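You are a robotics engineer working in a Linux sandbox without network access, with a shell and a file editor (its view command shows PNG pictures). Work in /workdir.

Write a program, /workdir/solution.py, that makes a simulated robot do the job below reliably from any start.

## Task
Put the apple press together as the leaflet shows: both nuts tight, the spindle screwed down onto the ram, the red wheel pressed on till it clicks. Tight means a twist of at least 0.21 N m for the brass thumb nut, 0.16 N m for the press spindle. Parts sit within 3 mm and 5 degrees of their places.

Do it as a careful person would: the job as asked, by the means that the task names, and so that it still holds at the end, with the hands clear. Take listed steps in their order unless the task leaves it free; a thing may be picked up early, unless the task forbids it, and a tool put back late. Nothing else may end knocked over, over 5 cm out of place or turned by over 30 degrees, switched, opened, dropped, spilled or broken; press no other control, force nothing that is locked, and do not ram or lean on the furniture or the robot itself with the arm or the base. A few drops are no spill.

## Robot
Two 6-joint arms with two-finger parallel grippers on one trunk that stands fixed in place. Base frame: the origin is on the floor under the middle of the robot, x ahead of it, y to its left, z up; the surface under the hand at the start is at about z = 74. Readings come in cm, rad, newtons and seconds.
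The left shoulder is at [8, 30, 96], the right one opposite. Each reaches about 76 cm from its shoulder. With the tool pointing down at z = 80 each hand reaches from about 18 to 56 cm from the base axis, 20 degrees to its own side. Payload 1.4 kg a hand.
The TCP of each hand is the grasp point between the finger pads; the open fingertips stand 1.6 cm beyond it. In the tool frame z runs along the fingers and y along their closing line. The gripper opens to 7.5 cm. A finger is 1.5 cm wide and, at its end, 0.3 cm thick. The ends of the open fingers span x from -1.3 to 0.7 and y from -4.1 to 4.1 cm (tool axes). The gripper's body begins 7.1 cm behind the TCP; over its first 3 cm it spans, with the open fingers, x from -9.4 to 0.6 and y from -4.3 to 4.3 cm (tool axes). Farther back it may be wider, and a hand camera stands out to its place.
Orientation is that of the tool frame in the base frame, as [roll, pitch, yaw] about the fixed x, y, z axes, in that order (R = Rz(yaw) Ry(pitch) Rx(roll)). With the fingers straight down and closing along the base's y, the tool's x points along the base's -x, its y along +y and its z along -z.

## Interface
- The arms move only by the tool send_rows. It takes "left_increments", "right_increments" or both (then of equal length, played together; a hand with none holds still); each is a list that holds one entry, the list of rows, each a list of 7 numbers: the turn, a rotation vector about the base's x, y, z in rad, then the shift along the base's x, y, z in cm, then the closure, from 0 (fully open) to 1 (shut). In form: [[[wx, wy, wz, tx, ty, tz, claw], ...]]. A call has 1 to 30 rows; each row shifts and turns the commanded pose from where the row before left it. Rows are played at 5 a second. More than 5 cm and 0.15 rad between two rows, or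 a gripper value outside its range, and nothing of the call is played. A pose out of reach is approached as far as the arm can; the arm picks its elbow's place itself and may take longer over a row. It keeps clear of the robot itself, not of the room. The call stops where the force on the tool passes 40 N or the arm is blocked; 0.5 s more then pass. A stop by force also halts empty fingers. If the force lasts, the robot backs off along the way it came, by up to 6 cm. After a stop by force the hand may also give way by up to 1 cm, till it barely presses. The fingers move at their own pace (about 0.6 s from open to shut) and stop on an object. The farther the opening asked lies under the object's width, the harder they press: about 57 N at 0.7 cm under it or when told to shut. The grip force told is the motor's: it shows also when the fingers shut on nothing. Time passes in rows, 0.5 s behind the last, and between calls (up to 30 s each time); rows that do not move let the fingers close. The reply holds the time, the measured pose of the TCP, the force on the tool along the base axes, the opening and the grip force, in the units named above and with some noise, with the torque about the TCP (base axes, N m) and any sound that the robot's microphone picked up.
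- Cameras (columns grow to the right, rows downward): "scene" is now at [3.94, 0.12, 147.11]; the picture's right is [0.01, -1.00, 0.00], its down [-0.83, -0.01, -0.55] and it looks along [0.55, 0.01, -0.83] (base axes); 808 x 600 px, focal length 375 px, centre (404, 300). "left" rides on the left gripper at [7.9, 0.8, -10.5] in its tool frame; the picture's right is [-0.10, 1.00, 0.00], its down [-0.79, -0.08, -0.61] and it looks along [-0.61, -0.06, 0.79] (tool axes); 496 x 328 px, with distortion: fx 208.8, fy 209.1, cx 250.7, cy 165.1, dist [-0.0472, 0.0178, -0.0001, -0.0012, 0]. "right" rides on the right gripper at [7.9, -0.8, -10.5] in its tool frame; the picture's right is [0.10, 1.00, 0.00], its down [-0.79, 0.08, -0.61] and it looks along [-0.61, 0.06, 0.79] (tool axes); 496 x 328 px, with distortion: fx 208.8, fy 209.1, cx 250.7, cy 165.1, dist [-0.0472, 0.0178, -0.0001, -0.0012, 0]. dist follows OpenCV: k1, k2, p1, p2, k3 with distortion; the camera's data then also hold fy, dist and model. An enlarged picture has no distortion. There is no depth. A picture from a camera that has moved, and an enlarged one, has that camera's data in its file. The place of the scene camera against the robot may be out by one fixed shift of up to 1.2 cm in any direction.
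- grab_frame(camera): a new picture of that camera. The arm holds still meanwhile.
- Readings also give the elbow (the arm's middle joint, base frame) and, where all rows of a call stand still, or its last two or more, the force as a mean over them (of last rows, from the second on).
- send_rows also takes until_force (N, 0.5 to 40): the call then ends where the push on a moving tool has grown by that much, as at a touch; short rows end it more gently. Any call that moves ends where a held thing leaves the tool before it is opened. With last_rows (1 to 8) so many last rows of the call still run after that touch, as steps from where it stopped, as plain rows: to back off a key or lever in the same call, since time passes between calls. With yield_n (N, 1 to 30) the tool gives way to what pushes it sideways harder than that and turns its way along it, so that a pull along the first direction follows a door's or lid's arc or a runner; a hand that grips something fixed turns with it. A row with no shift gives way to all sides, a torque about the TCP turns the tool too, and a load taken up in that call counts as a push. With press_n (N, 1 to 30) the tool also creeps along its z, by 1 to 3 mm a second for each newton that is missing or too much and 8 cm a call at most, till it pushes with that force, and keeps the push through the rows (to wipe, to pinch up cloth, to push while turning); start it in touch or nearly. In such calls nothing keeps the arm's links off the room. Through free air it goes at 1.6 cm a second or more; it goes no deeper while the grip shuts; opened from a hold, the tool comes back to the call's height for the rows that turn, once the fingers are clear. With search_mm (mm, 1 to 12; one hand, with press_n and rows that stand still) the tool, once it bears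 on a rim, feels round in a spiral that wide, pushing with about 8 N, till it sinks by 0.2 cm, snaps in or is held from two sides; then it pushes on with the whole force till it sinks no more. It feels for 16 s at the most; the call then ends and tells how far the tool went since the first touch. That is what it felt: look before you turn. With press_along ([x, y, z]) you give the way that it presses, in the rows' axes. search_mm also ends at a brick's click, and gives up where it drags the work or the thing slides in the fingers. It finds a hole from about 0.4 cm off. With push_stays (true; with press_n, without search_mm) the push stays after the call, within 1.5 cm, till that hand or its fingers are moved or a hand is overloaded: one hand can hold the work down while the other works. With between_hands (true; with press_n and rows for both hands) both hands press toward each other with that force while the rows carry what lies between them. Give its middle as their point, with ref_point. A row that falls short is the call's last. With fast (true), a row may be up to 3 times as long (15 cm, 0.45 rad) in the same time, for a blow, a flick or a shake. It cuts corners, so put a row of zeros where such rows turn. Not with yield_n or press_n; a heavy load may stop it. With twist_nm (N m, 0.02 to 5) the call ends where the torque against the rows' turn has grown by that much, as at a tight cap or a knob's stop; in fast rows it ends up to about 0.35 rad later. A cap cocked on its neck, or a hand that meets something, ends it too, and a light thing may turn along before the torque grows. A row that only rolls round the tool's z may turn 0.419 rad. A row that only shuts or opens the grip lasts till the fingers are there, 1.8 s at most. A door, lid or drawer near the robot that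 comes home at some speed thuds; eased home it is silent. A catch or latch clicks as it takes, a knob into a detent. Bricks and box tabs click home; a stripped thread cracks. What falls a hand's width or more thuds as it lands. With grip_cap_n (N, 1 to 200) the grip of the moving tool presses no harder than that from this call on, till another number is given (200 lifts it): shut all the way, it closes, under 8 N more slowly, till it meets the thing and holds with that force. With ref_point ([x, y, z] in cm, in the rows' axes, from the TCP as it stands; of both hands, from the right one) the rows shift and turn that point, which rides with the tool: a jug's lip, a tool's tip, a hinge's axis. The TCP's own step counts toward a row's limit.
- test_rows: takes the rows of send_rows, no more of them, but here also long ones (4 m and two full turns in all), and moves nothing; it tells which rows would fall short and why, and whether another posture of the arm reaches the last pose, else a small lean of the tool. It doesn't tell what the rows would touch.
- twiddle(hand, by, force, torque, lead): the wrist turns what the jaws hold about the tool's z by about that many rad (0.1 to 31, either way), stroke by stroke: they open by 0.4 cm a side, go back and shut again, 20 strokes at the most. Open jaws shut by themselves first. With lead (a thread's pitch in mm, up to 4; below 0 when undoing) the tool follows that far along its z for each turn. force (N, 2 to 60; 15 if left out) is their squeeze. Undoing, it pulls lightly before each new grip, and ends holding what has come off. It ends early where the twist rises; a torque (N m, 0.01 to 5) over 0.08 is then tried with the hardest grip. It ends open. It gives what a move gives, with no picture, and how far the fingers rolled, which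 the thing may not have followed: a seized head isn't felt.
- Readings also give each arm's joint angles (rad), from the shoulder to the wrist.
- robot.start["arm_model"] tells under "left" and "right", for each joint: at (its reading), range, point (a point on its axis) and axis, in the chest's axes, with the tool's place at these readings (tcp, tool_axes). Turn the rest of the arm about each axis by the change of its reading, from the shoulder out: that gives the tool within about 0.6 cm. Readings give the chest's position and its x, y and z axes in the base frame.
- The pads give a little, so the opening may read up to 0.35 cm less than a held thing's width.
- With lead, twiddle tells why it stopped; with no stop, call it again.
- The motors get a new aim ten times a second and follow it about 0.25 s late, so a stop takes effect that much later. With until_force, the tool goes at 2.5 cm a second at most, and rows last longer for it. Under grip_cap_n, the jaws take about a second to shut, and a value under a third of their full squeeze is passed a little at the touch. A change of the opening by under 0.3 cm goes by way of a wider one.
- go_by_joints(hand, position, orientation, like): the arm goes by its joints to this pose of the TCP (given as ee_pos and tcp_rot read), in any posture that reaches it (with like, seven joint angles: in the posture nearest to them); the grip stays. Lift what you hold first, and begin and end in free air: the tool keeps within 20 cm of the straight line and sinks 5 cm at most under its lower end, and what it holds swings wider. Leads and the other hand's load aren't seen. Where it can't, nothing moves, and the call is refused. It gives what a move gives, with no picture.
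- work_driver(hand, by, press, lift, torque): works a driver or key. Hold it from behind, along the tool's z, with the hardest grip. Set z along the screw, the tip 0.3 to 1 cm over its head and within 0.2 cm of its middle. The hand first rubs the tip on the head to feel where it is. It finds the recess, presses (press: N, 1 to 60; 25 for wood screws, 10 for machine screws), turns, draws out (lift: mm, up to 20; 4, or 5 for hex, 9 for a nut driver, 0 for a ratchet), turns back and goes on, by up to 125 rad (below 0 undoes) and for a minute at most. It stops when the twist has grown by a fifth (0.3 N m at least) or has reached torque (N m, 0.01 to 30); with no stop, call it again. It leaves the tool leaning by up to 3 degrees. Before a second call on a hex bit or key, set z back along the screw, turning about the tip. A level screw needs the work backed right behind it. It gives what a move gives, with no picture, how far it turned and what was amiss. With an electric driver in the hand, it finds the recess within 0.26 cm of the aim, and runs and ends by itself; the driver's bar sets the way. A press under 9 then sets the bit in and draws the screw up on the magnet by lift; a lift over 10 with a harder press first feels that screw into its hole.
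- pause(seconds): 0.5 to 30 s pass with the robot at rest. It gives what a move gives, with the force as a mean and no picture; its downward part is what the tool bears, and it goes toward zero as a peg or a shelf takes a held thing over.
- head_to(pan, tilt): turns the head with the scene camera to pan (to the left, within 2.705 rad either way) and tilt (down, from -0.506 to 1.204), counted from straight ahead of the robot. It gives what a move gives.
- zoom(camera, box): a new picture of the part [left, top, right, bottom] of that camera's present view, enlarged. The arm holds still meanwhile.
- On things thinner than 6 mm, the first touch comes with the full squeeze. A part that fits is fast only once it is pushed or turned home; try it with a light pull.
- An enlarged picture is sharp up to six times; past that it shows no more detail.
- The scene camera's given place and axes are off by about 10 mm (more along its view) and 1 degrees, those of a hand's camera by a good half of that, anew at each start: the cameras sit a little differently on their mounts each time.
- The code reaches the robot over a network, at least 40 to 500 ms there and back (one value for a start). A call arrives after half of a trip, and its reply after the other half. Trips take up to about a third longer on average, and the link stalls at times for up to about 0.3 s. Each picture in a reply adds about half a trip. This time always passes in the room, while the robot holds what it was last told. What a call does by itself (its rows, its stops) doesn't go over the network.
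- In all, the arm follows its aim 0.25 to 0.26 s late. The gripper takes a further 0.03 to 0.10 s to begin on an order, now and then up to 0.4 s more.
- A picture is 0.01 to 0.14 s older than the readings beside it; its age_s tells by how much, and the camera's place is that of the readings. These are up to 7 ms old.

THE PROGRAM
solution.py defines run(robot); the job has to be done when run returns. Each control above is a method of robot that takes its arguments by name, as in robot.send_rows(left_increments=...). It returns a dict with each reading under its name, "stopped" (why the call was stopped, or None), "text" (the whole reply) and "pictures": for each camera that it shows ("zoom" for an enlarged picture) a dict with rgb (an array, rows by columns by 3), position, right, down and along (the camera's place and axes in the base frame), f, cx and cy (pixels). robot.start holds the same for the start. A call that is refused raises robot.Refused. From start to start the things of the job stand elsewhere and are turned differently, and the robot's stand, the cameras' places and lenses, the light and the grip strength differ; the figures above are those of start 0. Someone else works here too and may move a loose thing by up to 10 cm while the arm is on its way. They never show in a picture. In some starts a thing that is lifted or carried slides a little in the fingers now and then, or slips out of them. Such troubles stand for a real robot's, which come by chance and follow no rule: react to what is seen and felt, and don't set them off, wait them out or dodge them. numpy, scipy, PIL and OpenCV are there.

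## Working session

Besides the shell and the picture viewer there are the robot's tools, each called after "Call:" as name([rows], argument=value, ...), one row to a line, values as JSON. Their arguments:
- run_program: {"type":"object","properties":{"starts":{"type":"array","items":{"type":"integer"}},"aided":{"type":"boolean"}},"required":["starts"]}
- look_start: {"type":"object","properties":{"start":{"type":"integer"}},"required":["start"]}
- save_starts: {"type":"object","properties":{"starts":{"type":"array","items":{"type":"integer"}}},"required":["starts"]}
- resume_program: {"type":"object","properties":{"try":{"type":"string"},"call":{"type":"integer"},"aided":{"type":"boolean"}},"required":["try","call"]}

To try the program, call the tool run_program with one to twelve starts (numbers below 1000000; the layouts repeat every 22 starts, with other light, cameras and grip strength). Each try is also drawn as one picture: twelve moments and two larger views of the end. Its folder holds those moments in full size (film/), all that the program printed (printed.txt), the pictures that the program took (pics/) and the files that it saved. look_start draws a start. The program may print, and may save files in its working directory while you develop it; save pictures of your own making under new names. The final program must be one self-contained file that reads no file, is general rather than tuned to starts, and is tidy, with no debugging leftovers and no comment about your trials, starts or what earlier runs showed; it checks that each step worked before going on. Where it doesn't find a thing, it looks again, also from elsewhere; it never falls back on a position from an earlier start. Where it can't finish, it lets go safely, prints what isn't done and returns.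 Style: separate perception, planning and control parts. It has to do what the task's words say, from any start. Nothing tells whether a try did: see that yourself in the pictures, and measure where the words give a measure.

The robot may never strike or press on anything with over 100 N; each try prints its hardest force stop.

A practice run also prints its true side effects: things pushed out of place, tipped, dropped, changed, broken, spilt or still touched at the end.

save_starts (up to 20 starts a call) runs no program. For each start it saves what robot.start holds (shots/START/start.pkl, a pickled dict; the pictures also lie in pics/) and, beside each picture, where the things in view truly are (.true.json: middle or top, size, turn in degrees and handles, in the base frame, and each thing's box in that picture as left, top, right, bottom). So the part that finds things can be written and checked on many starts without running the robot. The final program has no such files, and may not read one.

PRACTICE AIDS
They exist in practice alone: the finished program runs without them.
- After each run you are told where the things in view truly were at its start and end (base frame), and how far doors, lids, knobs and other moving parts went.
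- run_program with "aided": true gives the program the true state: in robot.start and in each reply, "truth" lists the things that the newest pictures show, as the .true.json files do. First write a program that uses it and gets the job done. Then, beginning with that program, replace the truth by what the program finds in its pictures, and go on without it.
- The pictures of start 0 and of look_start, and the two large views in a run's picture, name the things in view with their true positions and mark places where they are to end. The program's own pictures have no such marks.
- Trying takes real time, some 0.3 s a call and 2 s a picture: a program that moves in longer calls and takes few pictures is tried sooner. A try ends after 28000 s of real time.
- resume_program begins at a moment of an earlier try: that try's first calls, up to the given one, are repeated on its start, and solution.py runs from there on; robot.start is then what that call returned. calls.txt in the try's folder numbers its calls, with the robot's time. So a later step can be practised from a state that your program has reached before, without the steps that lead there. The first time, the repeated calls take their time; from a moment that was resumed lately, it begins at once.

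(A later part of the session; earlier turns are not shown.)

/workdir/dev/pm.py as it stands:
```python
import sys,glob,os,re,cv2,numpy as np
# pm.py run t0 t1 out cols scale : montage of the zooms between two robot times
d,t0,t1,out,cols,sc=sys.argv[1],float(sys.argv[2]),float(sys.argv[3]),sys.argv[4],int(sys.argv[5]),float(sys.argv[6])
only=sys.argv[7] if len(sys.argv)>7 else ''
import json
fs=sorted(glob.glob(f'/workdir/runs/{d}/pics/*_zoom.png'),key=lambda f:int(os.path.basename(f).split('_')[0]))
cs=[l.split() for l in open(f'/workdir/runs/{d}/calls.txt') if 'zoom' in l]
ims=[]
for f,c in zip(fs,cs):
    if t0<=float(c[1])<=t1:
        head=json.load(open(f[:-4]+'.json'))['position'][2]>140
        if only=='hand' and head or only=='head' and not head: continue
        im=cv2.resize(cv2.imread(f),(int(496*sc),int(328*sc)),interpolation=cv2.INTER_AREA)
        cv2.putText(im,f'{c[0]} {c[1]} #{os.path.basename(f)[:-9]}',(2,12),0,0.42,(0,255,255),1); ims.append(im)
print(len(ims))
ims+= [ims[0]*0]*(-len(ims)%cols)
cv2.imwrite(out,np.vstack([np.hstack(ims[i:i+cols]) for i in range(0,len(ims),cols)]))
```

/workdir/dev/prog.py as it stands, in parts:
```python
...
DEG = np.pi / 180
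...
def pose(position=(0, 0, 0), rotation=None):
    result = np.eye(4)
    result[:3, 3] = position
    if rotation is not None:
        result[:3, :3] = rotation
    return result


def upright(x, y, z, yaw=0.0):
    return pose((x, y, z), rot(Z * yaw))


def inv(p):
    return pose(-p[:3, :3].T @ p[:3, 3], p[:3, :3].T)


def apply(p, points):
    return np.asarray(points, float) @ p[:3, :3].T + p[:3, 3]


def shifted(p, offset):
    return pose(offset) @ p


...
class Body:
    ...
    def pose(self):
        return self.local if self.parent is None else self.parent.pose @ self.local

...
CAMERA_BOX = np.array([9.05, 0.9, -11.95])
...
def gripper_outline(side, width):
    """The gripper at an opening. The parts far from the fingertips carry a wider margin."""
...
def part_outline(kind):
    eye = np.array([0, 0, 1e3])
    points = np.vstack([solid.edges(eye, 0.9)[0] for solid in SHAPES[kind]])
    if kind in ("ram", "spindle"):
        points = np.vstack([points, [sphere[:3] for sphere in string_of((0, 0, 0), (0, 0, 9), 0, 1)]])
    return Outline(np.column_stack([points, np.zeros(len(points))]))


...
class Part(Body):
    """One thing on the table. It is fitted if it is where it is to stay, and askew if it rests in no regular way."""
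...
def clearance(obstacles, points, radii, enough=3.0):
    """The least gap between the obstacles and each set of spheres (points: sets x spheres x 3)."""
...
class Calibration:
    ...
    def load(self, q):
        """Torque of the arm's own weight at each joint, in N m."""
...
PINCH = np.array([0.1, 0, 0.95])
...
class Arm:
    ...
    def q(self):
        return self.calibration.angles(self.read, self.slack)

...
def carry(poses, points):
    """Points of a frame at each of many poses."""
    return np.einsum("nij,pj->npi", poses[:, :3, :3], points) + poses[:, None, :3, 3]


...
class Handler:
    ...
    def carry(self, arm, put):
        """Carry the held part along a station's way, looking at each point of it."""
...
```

View /workdir/v/p26b.png

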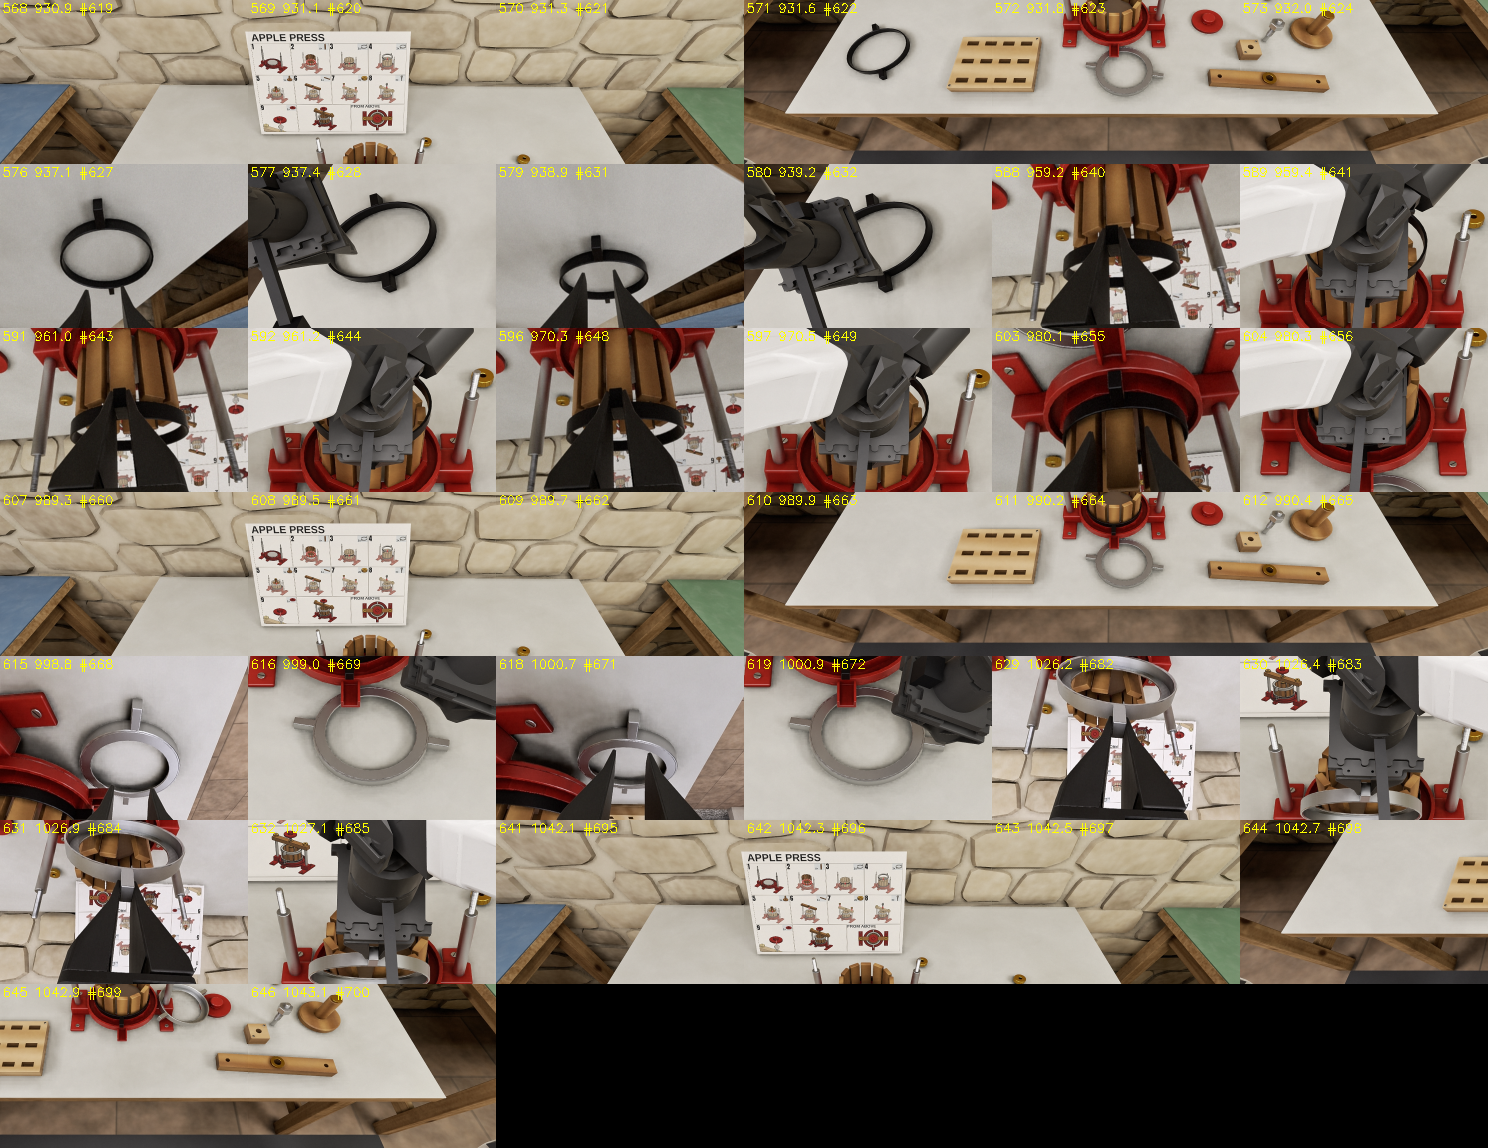

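```bash
cd /workdir; sed -n 1,70p src/50_models.py; sed -n 150,200p src/50_models.py; cat src/80_routes.py | sed -n 1,110p; ls -d runs/*_start4 runs/*_start19; ls shots | tr '\n' ' '
```

```text
# =============================================================================
# Shapes of the parts (origin: middle of the underside) and of the grippers
# =============================================================================

TABLE_TOP = 74.0
RING_TOP, POCKET_FLOOR, POCKET_RADIUS = 6.0, 4.0, 5.6
POST_Y, POST_TOP, STUD_TOP = 10.8, 17.5, 21.7
STAVE_LENGTH, HOOP_HEIGHT, BEAM_HEIGHT, BUSH_TOP = 10.0, 1.6, 2.6, 3.2
RAM_HEIGHT, NUT_HEIGHT, HEX_BOTTOM, HEX_TOP, PIN_TOP = 9.8, 1.7, 7.3, 8.95, 10.3
RACK_TOP, FOOT_TOP = 2.8, 0.63
LEAFLET_LEAN = pose((0, 0, 0.2), rot(Y * 31 * DEG))
LEAFLET_REDS = [(16.3, 4.6), (15.3, 5), (14.3, 4.6), (-12.6, 5.7), (-12.6, 4.2), (-11.9, 5), (-13.3, 5), (-8.9, 6.4), (-8.9, 3.4),
                (-16.3, 6.4), (-16.3, 3.4), (2.6, 8), (0.3, 2.5), (4.8, 3.9), (13.2, 20), (17.9, 21.6), (15.3, 20.5)]
RACK_SLOTS = [(x, y, 0.6) for x in (-5.2, 0, 5.2) for y in (-6.3, -2.1, 2.1, 6.3)]


def press_frame():
    """Tray, spout, feet and posts of the base."""
    solids = [Tube(RED, 8.58, 3.0, 5.2, 8.1), Tube(RED, 8.2, 3.0, 3.6), box(RED, (-11.6, -8.1), (-1.08, 1.08), (3.3, 4.68))]
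    for side in (-1, 1):
        at = pose((0, side * POST_Y, 0))
        solids += [Tube(STEEL, 0.79, 3.73, POST_TOP - 0.04, at=at), Tube(STEEL, 0.38, POST_TOP - 0.04, STUD_TOP - 0.04, at=at),
                   box(RED, (-1.85, 1.85), (side * 8.1, side * 12.54), (0, 3.73)),
                   box(RED, (-6.89, 6.89), (side * 9.29, side * 12.54), (0, FOOT_TOP))]
    return solids


def press_ring():
    """The ring of twelve pockets round the steel plate."""
    top, slope, slot = RING_TOP - 0.05, np.tan(15 * DEG), 1.235
    solids = [prism(STEEL, circle(5.08 / np.cos(15 * DEG), 12, 15 * DEG), top - 0.05, top),
              prism(RED, circle(5.07 / np.cos(15 * DEG), 12, 15 * DEG), 3.5, top - 0.05)]
    wall = [(r, side * slope * r) for r in (6.14, 6.76) for side in (-1, 1)]
    wedge = [(slot / slope, slot), (6.16, slot), rot(Z * 30 * DEG) @ (6.16, -slot, 0)]
    for number in range(12):
        solids += [prism(RED, outline, 3.5, top, upright(0, 0, 0, number * 30 * DEG)) for outline in (wall, wedge)]
    return solids


def hoop_solids(material, lip=None):
    top = HOOP_HEIGHT - 0.07
    solids = [Tube(material, 6.61, 0, top, 6.35)]
    solids += [box(material, (side * 6.56, side * 9.0), (-0.48, 0.48), (0, top)) for side in (-1, 1)]
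    return solids + ([Tube(material, 6.59, top - 0.1, top - 0.001, lip)] if lip else [])


def beam_solids():
    top = BEAM_HEIGHT - 0.05
    holes = [Tube(BLACK, 0.47, z, z + 0.005, at=pose((side * POST_Y, 0, 0))) for side in (-1, 1) for z in (-0.005, top)]
    return [box(WOOD, (-12.8, 12.8), (-1.8, 1.8), (0, top)), Tube(BRASS, 1.48, top, BUSH_TOP - 0.08, 0.775),
            Tube(BLACK, 0.775, -0.005, 0), *holes]


SHAPES = {
    "table": [box(TABLE, (15, 110), (-85, 85), (-4, 0))],
    "press": press_frame() + press_ring(),
    "leaflet": [box(ROOM, (0, 0.3), (-21, 21), (0, 30), LEAFLET_LEAN)],
    "rack": [box(WOOD, (-7.17, 7.17), (-9.24, 9.24), (0, RACK_TOP))],
    "block": [box(WOOD, (-2.2, 2.2), (-2.2, 2.2), (0, 3.3)), Tube(BLACK, 0.65, 3.3, 3.305)],
    "stave": [box(WOOD, (-0.495, 0.495), (-1.18, 1.18), (0.01, STAVE_LENGTH - 0.02), bevel=0.12)],
    "black hoop": hoop_solids(BLACK),
    "flanged hoop": hoop_solids(STEEL, 5.2),
    "ram": [Tube(WOOD, 4.89, 0, 1.4), Tube(WOOD, 1.48, 1.4, 9.2), Tube(BRASS, 1.16, 9.2, RAM_HEIGHT - 0.08)],
    "beam": beam_solids(),
    "nut": [Tube(BRASS, 1.545, 0.57, NUT_HEIGHT - 0.08), Tube(BRASS, 1.47, 0.5, NUT_HEIGHT, 0.47), Tube(BRASS, 0.885, 0.04, 0.5)],
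    "spindle": [Tube(STEEL, 0.54, 0, 3.4), Tube(STEEL, 0.68, 3.4, HEX_BOTTOM),
                prism(STEEL, circle(1.38 / np.cos(30 * DEG), 6), HEX_BOTTOM, HEX_TOP - 0.04),
                Tube(STEEL, 0.55, HEX_TOP - 0.04, PIN_TOP - 0.06)],

@functools.lru_cache(maxsize=None)
def gripper_outline(side, width):
    """The gripper at an opening. The parts far from the fingertips carry a wider margin."""
    spheres = []
    for z in (1.38, 0.9, 0.4, -0.1, -0.6, -1.2, -1.9, -2.7, -3.6, -4.5, -5.4, -6.8):
        inner, outer, front, _, back = (np.interp(-z, -FINGER[:, 0], FINGER[:, k]) for k in range(1, 6))
        radius = (outer - inner) / 2
        for sign in (-1, 1):
            y = sign * (width / 2 + inner + radius)
            spheres += string_of((front - 0.7 * radius, y, z), (back + 0.7 * radius, y, z),
                                 radius + 0.04 * max(-z - 1, 0), max(1.3 * radius, 0.45))
    slide = max(4.15, width / 2 + 2.3) - 1.0
    for x in (-8.5, -6.4, -4.4, -2.4, -0.3):
        spheres += string_of((x, -3.2, -8.0), (x, 3.2, -8.0), 1.5, 1.7)
    for x in (-8.5, -0.3):
        spheres += string_of((x, -slide, -7.2), (x, slide, -7.2), 1.3, 1.3)
    camera = CAMERA_BOX * (1, side, 1)
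    spheres += string_of((ROLL_AXIS, 0, -11), (ROLL_AXIS, 0, -17), 3.6, 2.1) + [(-8.2, 0, -10.6, 2.6), (*camera, 2.2)]
    return Outline(spheres + string_of((-1, 0.2 * side, -12), camera, 1.1, 1.3))


@functools.lru_cache(maxsize=None)
def part_outline(kind):
    eye = np.array([0, 0, 1e3])
    points = np.vstack([solid.edges(eye, 0.9)[0] for solid in SHAPES[kind]])
    if kind in ("ram", "spindle"):
        points = np.vstack([points, [sphere[:3] for sphere in string_of((0, 0, 0), (0, 0, 9), 0, 1)]])
    return Outline(np.column_stack([points, np.zeros(len(points))]))


# =============================================================================
# Planning: clearances and routes
# =============================================================================

LEVERS = np.array([60, 60, 45, 30, 24, 16])


def carry(poses, points):
    """Points of a frame at each of many poses."""
    return np.einsum("nij,pj->npi", poses[:, :3, :3], points) + poses[:, None, :3, 3]


def link_spheres(arm, qs):
    """Centres and radii of spheres round an arm's links."""
    (shoulder, elbow, wrist, flange), rotation = arm.calibration.links(qs)
    motor = -4.0 * rotation[..., 0]
    centres = [flange, flange + motor, wrist, wrist + motor] + [wrist + (elbow - wrist) * k for k in (0.25, 0.5, 0.75, 1)] \
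        + [elbow + (shoulder - elbow) * k for k in (0.3, 0.6)]
    return np.stack(centres, -2), np.array([4, 4, 4.2, 4.2, 4.5, 5.5, 6.5, 7, 6, 6])


def hand_spheres(arm, qs):
    """A few coarse spheres round a gripper."""
    points = np.array([(-0.5, 0, -0.5), (-4, 0, -7), (-4.4, 0, -13), CAMERA_BOX * (1, arm.side, 1), (3, 0, -12)])
    return carry(arm.calibration.forward(qs), points), np.array([4.5, 7.5, 4, 2.5, 3])


class Space:
    """What an arm, with what it holds, has to keep clear of."""

    WIDE = 3.0

    def __init__(self, arm, obstacles, width, load=None, other=None):
        self.arm, self.obstacles = arm, obstacles
        self.outline = gripper_outline(arm.side, round(width, 1))
        if load is not None:
            self.outline += load
        self.other = None
        if other is not None:
            spheres = [link_spheres(other, other.q[None]), hand_spheres(other, other.q[None])]
            self.other = np.vstack([s[0][0] for s in spheres]), np.concatenate([s[1] for s in spheres])

    def gaps(self, qs, floor=0.0):
        """The clearance at each set of joint angles; the table counts as lower by floor."""
        arm = self.arm
        tools = arm.calibration.forward(qs)
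        links, radii = link_spheres(arm, qs)
        points = carry(tools, self.outline.points)
        gaps = np.minimum(clearance(self.obstacles, points, self.outline.radii, self.WIDE),
                          clearance(self.obstacles, links, radii, self.WIDE))
        gaps = np.minimum(gaps, (points[..., 2] - self.outline.radii).min(1) - TABLE_TOP + floor)
        gaps = np.minimum(gaps, (links[..., 2] - radii).min(1) - TABLE_TOP)
        near = np.flatnonzero(points[..., 0].min(1) < 26)
        if len(near):
            as_read = carry(arm.chain.forward(qs[near]), self.outline.points)
            gaps[near] = np.min([gaps[near], clearance([TRUNK], as_read, self.outline.radii, self.WIDE),
                                 clearance([TRUNK], points[near], self.outline.radii, self.WIDE) + 1], 0)
        camera = carry(tools, (CAMERA_BOX * (1, arm.side, 1))[None])
        gaps = np.minimum(gaps, 3 * (np.linalg.norm(links[:, 4:] - camera, axis=-1) - (5, 5.5, 6, 6, 6, 6)).min(1))
        if self.other is not None:
            hand, hand_radii = hand_spheres(arm, qs)
            centres, radii = np.concatenate([links, hand], 1), np.concatenate([radii, hand_radii])
            apart = np.linalg.norm(centres[:, :, None] - self.other[0], axis=-1) - radii[:, None] - self.other[1]
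            gaps = np.minimum(gaps, apart.min((1, 2)))
        return gaps

    def route(self, start, goal):
        """Joint angles along a clear way, closer together where it is narrow; None if none is found."""
        ends = self.gaps(np.array([start, goal]))
        best, best_want = None, np.inf
        for number, vias in enumerate(self._detours(start, goal)):
            path = self._densify([start, *vias, goal])
            travel = np.cumsum(np.append(0, np.abs(np.diff(path, axis=0) * LEVERS).max(1)))
            away = np.array([travel, travel[-1] - travel])
            needed = np.minimum((ends[:, None] + 0.05 * np.maximum(away - 12, 0)).min(0) - 0.2, 0.7)
            liked = np.minimum((ends[:, None] + 0.15 * away).min(0) - 0.25, 2.2)
            if np.any(self.gaps(path[2::4]) < needed[2::4]):
                continue
            gaps = self.gaps(path)
            want = np.max(liked - gaps)
            if np.all(gaps >= needed) and want < best_want:
                best, best_want = self._pace(path, gaps), want
            if best_want <= 0.05 * number:
                break
        return best

    def _detours(self, start, goal):
        calibration = self.arm.calibration
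        yield []
        ends = calibration.forward(np.array([start, goal]))
        for rises in ((0, 5), (5, 0), (5, 5), (0, 11), (11, 0), (5, 11), (11, 5), (11, 11), (18, 11), (11, 18), (20, 20)):
            vias = [self._lifted(q, tool, rise) for q, tool, rise in zip((start, goal), ends, rises) if rise]
            yield vias
        random = np.random.default_rng(1)
        for _ in range(60):
            back = [shifted(tool, Z * random.uniform(0, 10) - tool[:3, 2] * random.uniform(0, 8)) for tool in ends]
            vias, margins = calibration.inverse(np.array(back))
            vias = [via if margin > 0 else q for via, margin, q in zip(vias, margins, (start, goal))]
            middle = (vias[0] + vias[1]) / 2 + random.normal((0, -0.3, -0.1, 0, 0, 0), 0.25)
            yield [vias[0], np.clip(middle, self.arm.chain.low + 0.1, self.arm.chain.high - 0.1), vias[1]]

    def _lifted(self, q, tool, rise):
        lifted, margin = self.arm.calibration.inverse(shifted(tool, Z * rise))
        return lifted if margin > 0.02 else q - np.array([0, rise / 50, 0, 0, 0, 0])

    @staticmethod
    def _densify(corners):
        path = [corners[0]]
runs/014_start4
runs/015_start19
runs/045_start4
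runs/046_start4
runs/048_start4
runs/050_start4
0 1 10 11 12 13 14 15 16 17 18 19 2 3 4 5 6 7 8 9 
```

```bash
cd /workdir; cat src/55_world.py; cat src/85_moves.py; grep -n "def slide" -A16 src/70_arm.py; cat dev/t91.py | head -30
```

```text
# =============================================================================
# The world model
# =============================================================================

FIXTURES = ("press", "rack", "block", "leaflet")
STAVE_PLAY = 0.15


class Setback(Exception):
    """A step did not go as planned; it may be tried again after a fresh look."""


class Part(Body):
    """One thing on the table. It is fitted if it is where it is to stay, and askew if it rests in no regular way."""

    def __init__(self, kind, where, name=None, cov=None):
        super().__init__(name or kind, SHAPES.get(kind, []), where, cov=cov)
        self.kind = kind
        self.fitted, self.askew, self.merit = kind in FIXTURES, False, 0.0

    @property
    def tumbles(self):
        """Whether this is a part on the table that may have turned over without looking much different from afar."""
        return self.kind in ("nut", "beam") and corners_of(self)[:, 2].min() < TABLE_TOP + 1

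    def ends(self):
        """A stave's top as a body of its own, since the stave's long edges say nothing of its height."""
        return [Body("top", STAVE_TOP, parent=self)] if self.kind == "stave" else []

    def found_near(self, where):
        """Judge whether the part rests as it would in a place; a stave in a pocket or slot is taken to stand true."""
        offset = self.position - where[:3, 3]
        if self.kind == "stave" and where[2, 3] > TABLE_TOP + 0.3:
            self.askew = np.abs(offset).max() > 0.45 or tilt_of(self.pose) > 6 * DEG
            self.local = self.local if self.askew else where
        else:
            self.askew = abs(offset[2]) > 0.3 or tilt_of(self.pose) > 3 * DEG
            if not self.askew and where[2, 3] < TABLE_TOP + 1:
                self.local = upright(*self.position[:2], where[2, 3], yaw_of(self.pose))


def distances(body, points, limit):
    """Distance from each point to a body; where it is more than limit, only that is certain."""
    solids = BULK.get(body.name, body.solids)
    local = apply(inv(body.pose), points)
    low, high = np.min([s.low for s in solids], 0), np.max([s.high for s in solids], 0)
    result = np.maximum(low - local, local - high).max(1)
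    near = np.flatnonzero(result < limit)
    if len(near):
        result[near] = np.min([solid.distance(local[near]) for solid in solids], 0)
    return result + (STAVE_PLAY if body.name == "stave" else 0)


def clearance(obstacles, points, radii, enough=3.0):
    """The least gap between the obstacles and each set of spheres (points: sets x spheres x 3)."""
    flat = points.reshape(-1, 3)
    radii = np.broadcast_to(radii, points.shape[:-1]).ravel()
    gaps = np.full(len(flat), float(enough))
    floor = flat[:, 2] - radii - enough
    for body in obstacles:
        middle, reach = body.bounds()
        near = np.flatnonzero(floor < middle[2] + reach[2])
        near = near[np.all(np.abs(flat[near, :2] - middle[:2]) < reach[:2] + (radii[near] + enough)[:, None], 1)]
        if len(near):
            gaps[near] = np.minimum(gaps[near], distances(body, flat[near], radii[near] + enough) - radii[near])
    return gaps.reshape(points.shape[:-1]).min(-1)


class World:
    """Everything that is known to stand on the table."""

    def __init__(self):
        self.table = Part("table", pose(Z * TABLE_TOP))
        self.parts = []
        self.floor = np.zeros((0, 3))

    def all(self, kind):
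        return [part for part in self.parts if part.kind == kind]

    def one(self, kind):
        return next(iter(self.all(kind)), None)

    def loose(self, kind=None):
        return [part for part in self.parts if not part.fitted and kind in (None, part.kind)]

    def vacant(self, kind, wheres):
        """Those of some poses in which no part of a kind stands."""
        return [where for where in wheres if all(np.linalg.norm(part.position - where[:3, 3]) > 2.4 for part in self.all(kind))]

    def free_slots(self):
        """The poses that staves would have in the rack's empty slots."""
        return self.vacant("stave", [self.one("rack").pose @ pose(slot) for slot in RACK_SLOTS])

    def obstacles(self, *except_for):
        """The bodies that stand still, that is, are in no hand."""
        return [body for body in self.parts if body.parent is None and body not in except_for]

    def places(self):
        """Points within the arms' reach on which a part may stand: on the table, or on a foot of the press."""
        points = grid((18, 84), (-75, 75), 0.5)
        points = points[np.hypot(points[:, 0] - 6, np.abs(points[:, 1]) - 30) < 80]
        points[distances(self.one("press"), points + 0.3 * Z, 1) < 0, 2] += FOOT_TOP
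        return points

    def on_floor(self, spots, radius):
        """Whether discs round some spots lie on the table."""
        rims = (spots[:, None] * (1, 1, 0) + circle(radius, 12) + TABLE_TOP * Z).reshape(-1, 3)
        return (KDTree(self.floor).query(rims)[0] < 1).reshape(len(spots), -1).all(1)

    def resting_poses(self, kind, rest=np.eye(4)):
        """Poses in which a part could rest in some way on the open table, other parts not considered, or in the rack."""
        spots = grid((24, 68), (-60, 60), 4.0 if is_level(rest) else 6.0)
        period = PERIODS[kind] if is_level(rest) else 360 * DEG
        outline = apply(rest, part_outline(kind).points)
        radius, ends = np.linalg.norm(outline[:, :2], axis=1).max(), np.zeros((1, 3))
        if kind == "beam" and radius > 10:
            radius, ends = 2.0, np.outer((-1, 0, 1), radius * X)
        poses = [upright(*spot, yaw) @ rest for yaw in np.arange(0, max(period - DEG, DEG), 30 * DEG) for spot in spots[
            np.all([self.on_floor(spots + end, radius + 1.5) for end in ends @ rot(Z * yaw).T], 0)]]
        return np.array(poses + (self.free_slots() if kind == "stave" and is_level(rest) else []))


# =============================================================================
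# Control: moves through free air, and getting to know the arms
# =============================================================================

class Mover:
    """Moves the arms along clear routes."""

    def __init__(self, sight):
        self.sight, self.rig, self.world = sight, sight.rig, sight.world

    @staticmethod
    def parking(arm):
        return np.array([arm.side * 1.3, 0, 1.3, 1.2, 0, 0])

    def space(self, arm, width=0.0):
        load = None if arm.held is None else part_outline(arm.held.kind).moved(arm.held.local)
        return Space(arm, self.world.obstacles(), max(width, arm.width), load, self.rig.other(arm))

    def clear_the_view(self):
        """Raise both hands from where they start and swing them to the sides."""
        rows = {arm: arm.rows_to([arm.chain.inverse(shifted(arm.command, 9 * Z))[0], self.parking(arm)]) for arm in self.rig.arms}
        stopped = self.rig.play(rows)
        if stopped:
            raise Setback(f"the arms were stopped: {stopped}")

    def park(self, arm):
        if np.abs(arm.q - self.parking(arm)).max() > 0.1:
            self._travel(arm, self.parking(arm))

    def go(self, arm, target, width=None):
        """Go to a tool pose or to joint angles with the other arm out of the way; on the way, open to a width."""
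        self.park(self.rig.other(arm))
        if np.ndim(target) == 2:
            target, margin = arm.calibration.inverse(target)
            if margin < -0.02:
                raise Setback(f"out of reach for the {arm.name} arm")
        self._travel(arm, target, width)

    def _travel(self, arm, goal, width=None):
        path = self.space(arm).route(arm.q, goal)
        if path is None:
            raise Setback(f"no clear way for the {arm.name} arm")
        stopped = arm.travel(path, width)
        if stopped:
            raise Setback(f"the {arm.name} arm was stopped: {stopped}")

    def viewpoints(self, arm, point, distances, count):
        """Joint angles from which the hand camera looks at a point, as different from each other as may be."""
        bearing = np.arctan2(*(point - arm.chain.origin)[1::-1])
        tools = []
        for turn, lean, roll, distance in itertools.product((0, -25, 25, -50, 50), (20, 0, 35, 50), (0, -30, 30), distances):
            rotation = tool_rotation(bearing + turn * DEG, lean * DEG, roll * DEG) @ arm.camera.local[:3, :3]
            if rotation[2, 2] < -0.3:
                tools.append(pose(point - distance * rotation[:, 2], rotation) @ inv(arm.camera.local))
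        qs, margins = arm.calibration.inverse(np.array(tools))
        qs = qs[margins > 0.12]
        qs = qs[self.space(arm).gaps(qs) > 2.9] if len(qs) else qs
        chosen = list(qs[:1])
        while 0 < len(chosen) < min(count, len(qs)):
            chosen.append(qs[np.linalg.norm(qs[:, None] - np.array(chosen), axis=-1).min(1).argmax()])
        return chosen

    def lookouts(self, spots, count):
        """Arms, their joint angles and the spots in view, such that the hand cameras see most of some spots."""
        options = []
        for arm in self.rig.arms:
            tools = [pose((x, arm.side * y, TABLE_TOP + z), tool_rotation(-arm.side * turn * DEG, lean * DEG))
                     for x, y, z, turn, lean in itertools.product((40, 49, 58), (8, 18, 28, 38), (17, 26), (0, 30, 60, 85), (-5, 15, 35))]
            qs, margins = arm.calibration.inverse(np.array(tools))
            qs = qs[margins > 0.12]
            for q in qs[self.space(arm).gaps(qs) > 2.9]:
                camera = arm.calibration.forward(q) @ arm.camera.local
                x, y, depth = apply(inv(camera), spots).T
                seen = (np.abs(x) < 0.9 * depth) & (y > -0.65 * depth) & (y < 0.1 * depth) & (depth < 42)
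                seen[seen] = self.sight.unhidden(camera[:3, 3], spots[seen])
                options.append((arm, q, seen))
        weights = np.ones(len(spots))
        for _ in range(count):
            arm, q, seen = options.pop(int(np.argmax([weights @ option[2] for option in options])))
            weights[seen] *= 0.25
            if seen.any():
                yield arm, q, spots[seen]

    def calibrate(self, arm):
        """Measure how the camera sits on the hand, then learn the arm's errors from views of the press."""
        self._measure_mount(arm)
        press = self.world.one("press")
        good = 0
        for q in self.viewpoints(arm, press.position + 7 * Z, (30, 26, 36), 7):
            self.go(arm, q)
            landmarks = [part for part in self.world.parts if part.kind in ("press", "rack")]
            good += self.sight.fix(arm, [self.sight.hand_view(arm, corners_of(press), 2)], landmarks).good
            if good == 4:
                return
        if good < 2:
            raise Setback(f"the {arm.name} hand's camera does not find the press")

    def _backdrop(self, arm, tool):
        """What share of the open fingers the hand camera would see against the bare table."""
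        eye = apply(tool, arm.camera.local[:3, 3])
        rays = unit(apply(tool, [(0.8, y, z) for y in (-5.5, -3, 3, 5.5) for z in (3, 1.5, 0, -2, -4)]) - eye)
        points = eye + rays * (TABLE_TOP - eye[2]) / np.minimum(rays[:, 2:], -0.1)
        return np.mean(self.world.on_floor(points, 1.5) & self.sight.unhidden(eye, points))

    def _measure_mount(self, arm):
        tools = np.array([pose((x, arm.side * y, TABLE_TOP + z), tool_rotation(0, lean * DEG))
                          for x, y, z, lean in itertools.product((30, 36, 42), (52, 45, 38), (13, 18), (-12, 0, 12))])
        qs, margins = arm.calibration.inverse(tools)
        usable = np.flatnonzero((margins > 0.08) & (self.space(arm).gaps(qs) > 2.9))
        for q in qs[sorted(usable, key=lambda k: -self._backdrop(arm, tools[k]))[:6]]:
            self.go(arm, q, FULL_WIDTH)
            if self.sight.balance(arm) and self.sight.fit_mount(arm):
                arm.set_width(3.0)
                self.sight.fit_mount(arm)
                return
        raise Setback(f"the {arm.name} hand's camera does not find its fingers")
169:    def slide_to(self, target, shift=1.0):
170-        return self.follow(self.angles_for(line_between(self.pose, target, shift, about=PINCH)))
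171-
172:    def slide(self, offset, shift=1.0):
173-        return self.slide_to(shifted(self.pose, offset), shift)
174-
175-    def rise(self, height):
176-        """Go straight up or, near the end of the arm's reach, by the shoulder alone."""
177-        if self.calibration.inverse(shifted(self.pose, height * Z))[1] > 0.1:
178-            return self.slide(height * Z, 0.7)
179-        change = np.eye(6)[1] * height / self.slopes(self.q, PINCH)[5, 1]
180-        return self.follow(self.q + np.outer(np.linspace(0, 1, int(height / 0.7) + 2)[1:], change))
181-
182-    def relax(self):
183-        """Take all push out of the joints."""
184-        return self.play([self.read + self.resting(self.read)])
185-
186-    def error(self, target, point):
187-        """The turn, and the shift of a point of the tool, that are still wanting to a target."""
188-        return step_between(self.pose @ pose(point), target @ pose(point))
# coverage of recovery plans for fallen parts
from t54 import *
import sys
Seat.drop,Seat.tolerance=0.0,0.4
def solve(j,part,seat,maxn=4,verbose=False):
    W=j.world;chain=[]
    for n in range(maxn):
        j.planner.failed=[]
        try: m=j._move_toward(seat)
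        except Setback: return False,chain
        chain.append('%s%s:%s lean %d r%.1f>%s'%('' if m.part is part else m.part.kind,m.arm.name[0],m.grasp.width,m.grasp.lean,m.rating,'seat' if isinstance(m.station,Seat) else str(m.put.where[:2,3].round())+'t%d'%(tilt_of(m.put.where)/DEG)))
        if isinstance(m.station,Seat): return True,chain
        m.part.local=m.put.where
    return False,chain
def trial(path,kind,spots,rests=None,seed=0):
    rng=np.random.default_rng(seed);ok=0;n=0
    for (dx,dy,yaw) in spots:
        j=loadj(path);W=j.world;part=W.loose(kind)[0];seat=j._seat_for(part);P=W.one('press').position
        rr=rests or FALLEN[kind];rest=rr[rng.integers(len(rr))]
        part.local=upright(P[0]+dx,P[1]+dy,TABLE_TOP,yaw*DEG)@rest
        if clearance(W.obstacles(part),apply(part.pose,part_outline(kind).points)[None],part_outline(kind).radii*0.6)[0]<0: continue
        part.askew=not is_level(rest);t=time.time()
        good,chain=solve(j,part,seat);ok+=good;n+=1
        print(kind,(dx,dy,yaw),'OK' if good else 'FAIL',chain,'%.0fs'%(time.time()-t),flush=True)
    print('coverage',ok,n)
if __name__=='__main__':
    Setback.__init__=Exception.__init__
    rng=np.random.default_rng(int(sys.argv[3]))
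    spots=[(-15,-6,200),(-15,-6,20)]+[(round(rng.uniform(-20,8)),round(rng.uniform(-32,12)),int(rng.uniform(0,360))) for _ in range(int(sys.argv[4]))]
    trial(sys.argv[1],sys.argv[2],spots)
```

```bash
cd /workdir/dev; cat > t97.py <<'EOF'
from t54 import *
import json,glob,re
def sweep(kind,p,yaw,press):
    w=upright(p[0],p[1],74,yaw*DEG)
    pts=carry(np.array([shifted(w,h*Z) for h in np.arange(0,4.1,0.4)]),part_outline(kind).points)
    return clearance([press],pts,0)
names={'black hoop':'black hoop','flanged hoop':'flanged hoop','pressing ram':'ram','cross beam':'beam'}
for s in range(20):
    T=json.load(open(glob.glob(f'/workdir/shots/{s}/**/*scene*.true.json',recursive=True)[0]))
    if s==0: print(str(T)[:600])
    break
for lab,p,yaw,P in (('26',(37.8,-2.3),80,(52,0)),('41',(33.6,-7.7),114,(47,-10)),('56',(36.8,4.9),-42,(52,0))):
    print(lab,sweep('flanged hoop',p,yaw,Part('press',upright(*P,74,0))).round(2))
print('39 ram',sweep('ram',(42.3,2.9),0,Part('press',upright(52,0,74,0))).round(2))
print('60 ram',sweep('ram',(46.9,-2.5),0,Part('press',upright(62,-5,74,0))).round(2))
print('20 ram',sweep('ram',(36,-10.7),0,Part('press',upright(52,-10,74,0))).round(2))
d=json.load(open('/workdir/runs/070_start26/pics/547_zoom.json'))
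cam=pose(d['position'],np.column_stack([d['right'],d['down'],d['along']]))
mount=pose((7.9,.8,-10.5),np.column_stack([(-.1,1,0),(-.79,-.08,-.61),(-.61,-.06,.79)]))
tool=cam@inv(mount);print(tool.round(2));o=gripper_outline(1,2.6);q=apply(shifted(tool,-4*Z),o.points)
print('camera box',q[-12:].round(1)[:, :],'lowest',(q[:,2]-o.radii).min(), apply(shifted(tool,-4*Z),CAMERA_BOX), apply(shifted(tool,-4*Z),PINCH))
EOF
python3 t97.py; grep -h -i "flanged\|Setback" ../runs/050_start4/printed.txt | head -20;  cd ..; python3 dev/pm.py 070_start41 850 1010 v/p41.png 6 0.5 hand
```

```text
{'time_s': 0.0, 'things': [{'name': 'oak stave', 'centre': [34.3, 33.3, 79.6], 'size': [2.4, 1.0, 10.0], 'yaw': -90.0, 'tilt': 0, 'foot_top_z': [74.6, 84.6], 'box': [219, 340, 249, 363]}, {'name': 'oak stave', 'centre': [34.3, 29.1, 79.6], 'size': [2.4, 1.0, 10.0], 'yaw': -90.0, 'tilt': 0, 'foot_top_z': [74.6, 84.6], 'box': [242, 340, 270, 363]}, {'name': 'oak stave', 'centre': [34.3, 24.9, 79.6], 'size': [2.4, 1.0, 10.0], 'yaw': -90.0, 'tilt': 0, 'foot_top_z': [74.6, 84.6], 'box': [265, 340, 291, 364]}, {'name': 'oak stave', 'centre': [34.3, 20.7, 79.6], 'size': [2.4, 1.0, 10.0], 'yaw': -90.0
26 [ 0.83  0.83  0.67  0.27 -0.13 -0.24 -0.63 -0.45 -0.24 -0.24 -0.24]
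41 [ 0.04  0.04  0.04  0.04 -0.13 -0.23 -0.63 -0.45 -0.23 -0.23 -0.23]
56 [ 1.28  1.07  0.67  0.27 -0.07 -0.23 -0.63 -0.65 -0.33 -0.68 -0.68]
39 ram [-1.4  -1.69 -1.69 -1.69 -1.69 -1.69 -1.69 -1.69 -1.69 -1.69 -1.69]
60 ram [ 1.9   1.5   1.1   0.7   0.3  -0.1  -0.5  -0.48 -0.08 -0.3  -0.66]
20 ram [ 1.9   1.5   1.1   0.7   0.3  -0.1  -0.41 -0.41 -0.08 -0.3  -0.41]
[[-0.57 -0.5   0.65 34.97]
 [-0.37  0.87  0.34 52.79]
 [-0.73 -0.05 -0.68 80.56]
 [ 0.    0.    0.    1.  ]]
camera box [[26.4 48.7 91.3]
 [32.8 52.3 89.8]
 [21.5 46.2 78. ]
 [27.6 49.3 85.4]
 [26.9 48.9 84.5]
 [26.1 48.5 83.6]
 [25.3 48.1 82.6]
 [24.6 47.8 81.7]
 [23.8 47.4 80.8]
 [23.1 47.  79.8]
 [22.3 46.6 78.9]
 [21.5 46.2 78. ]] lowest 74.956744535868 [21.55 46.2  77.97] [35.53 53.07 75.84]
13
```

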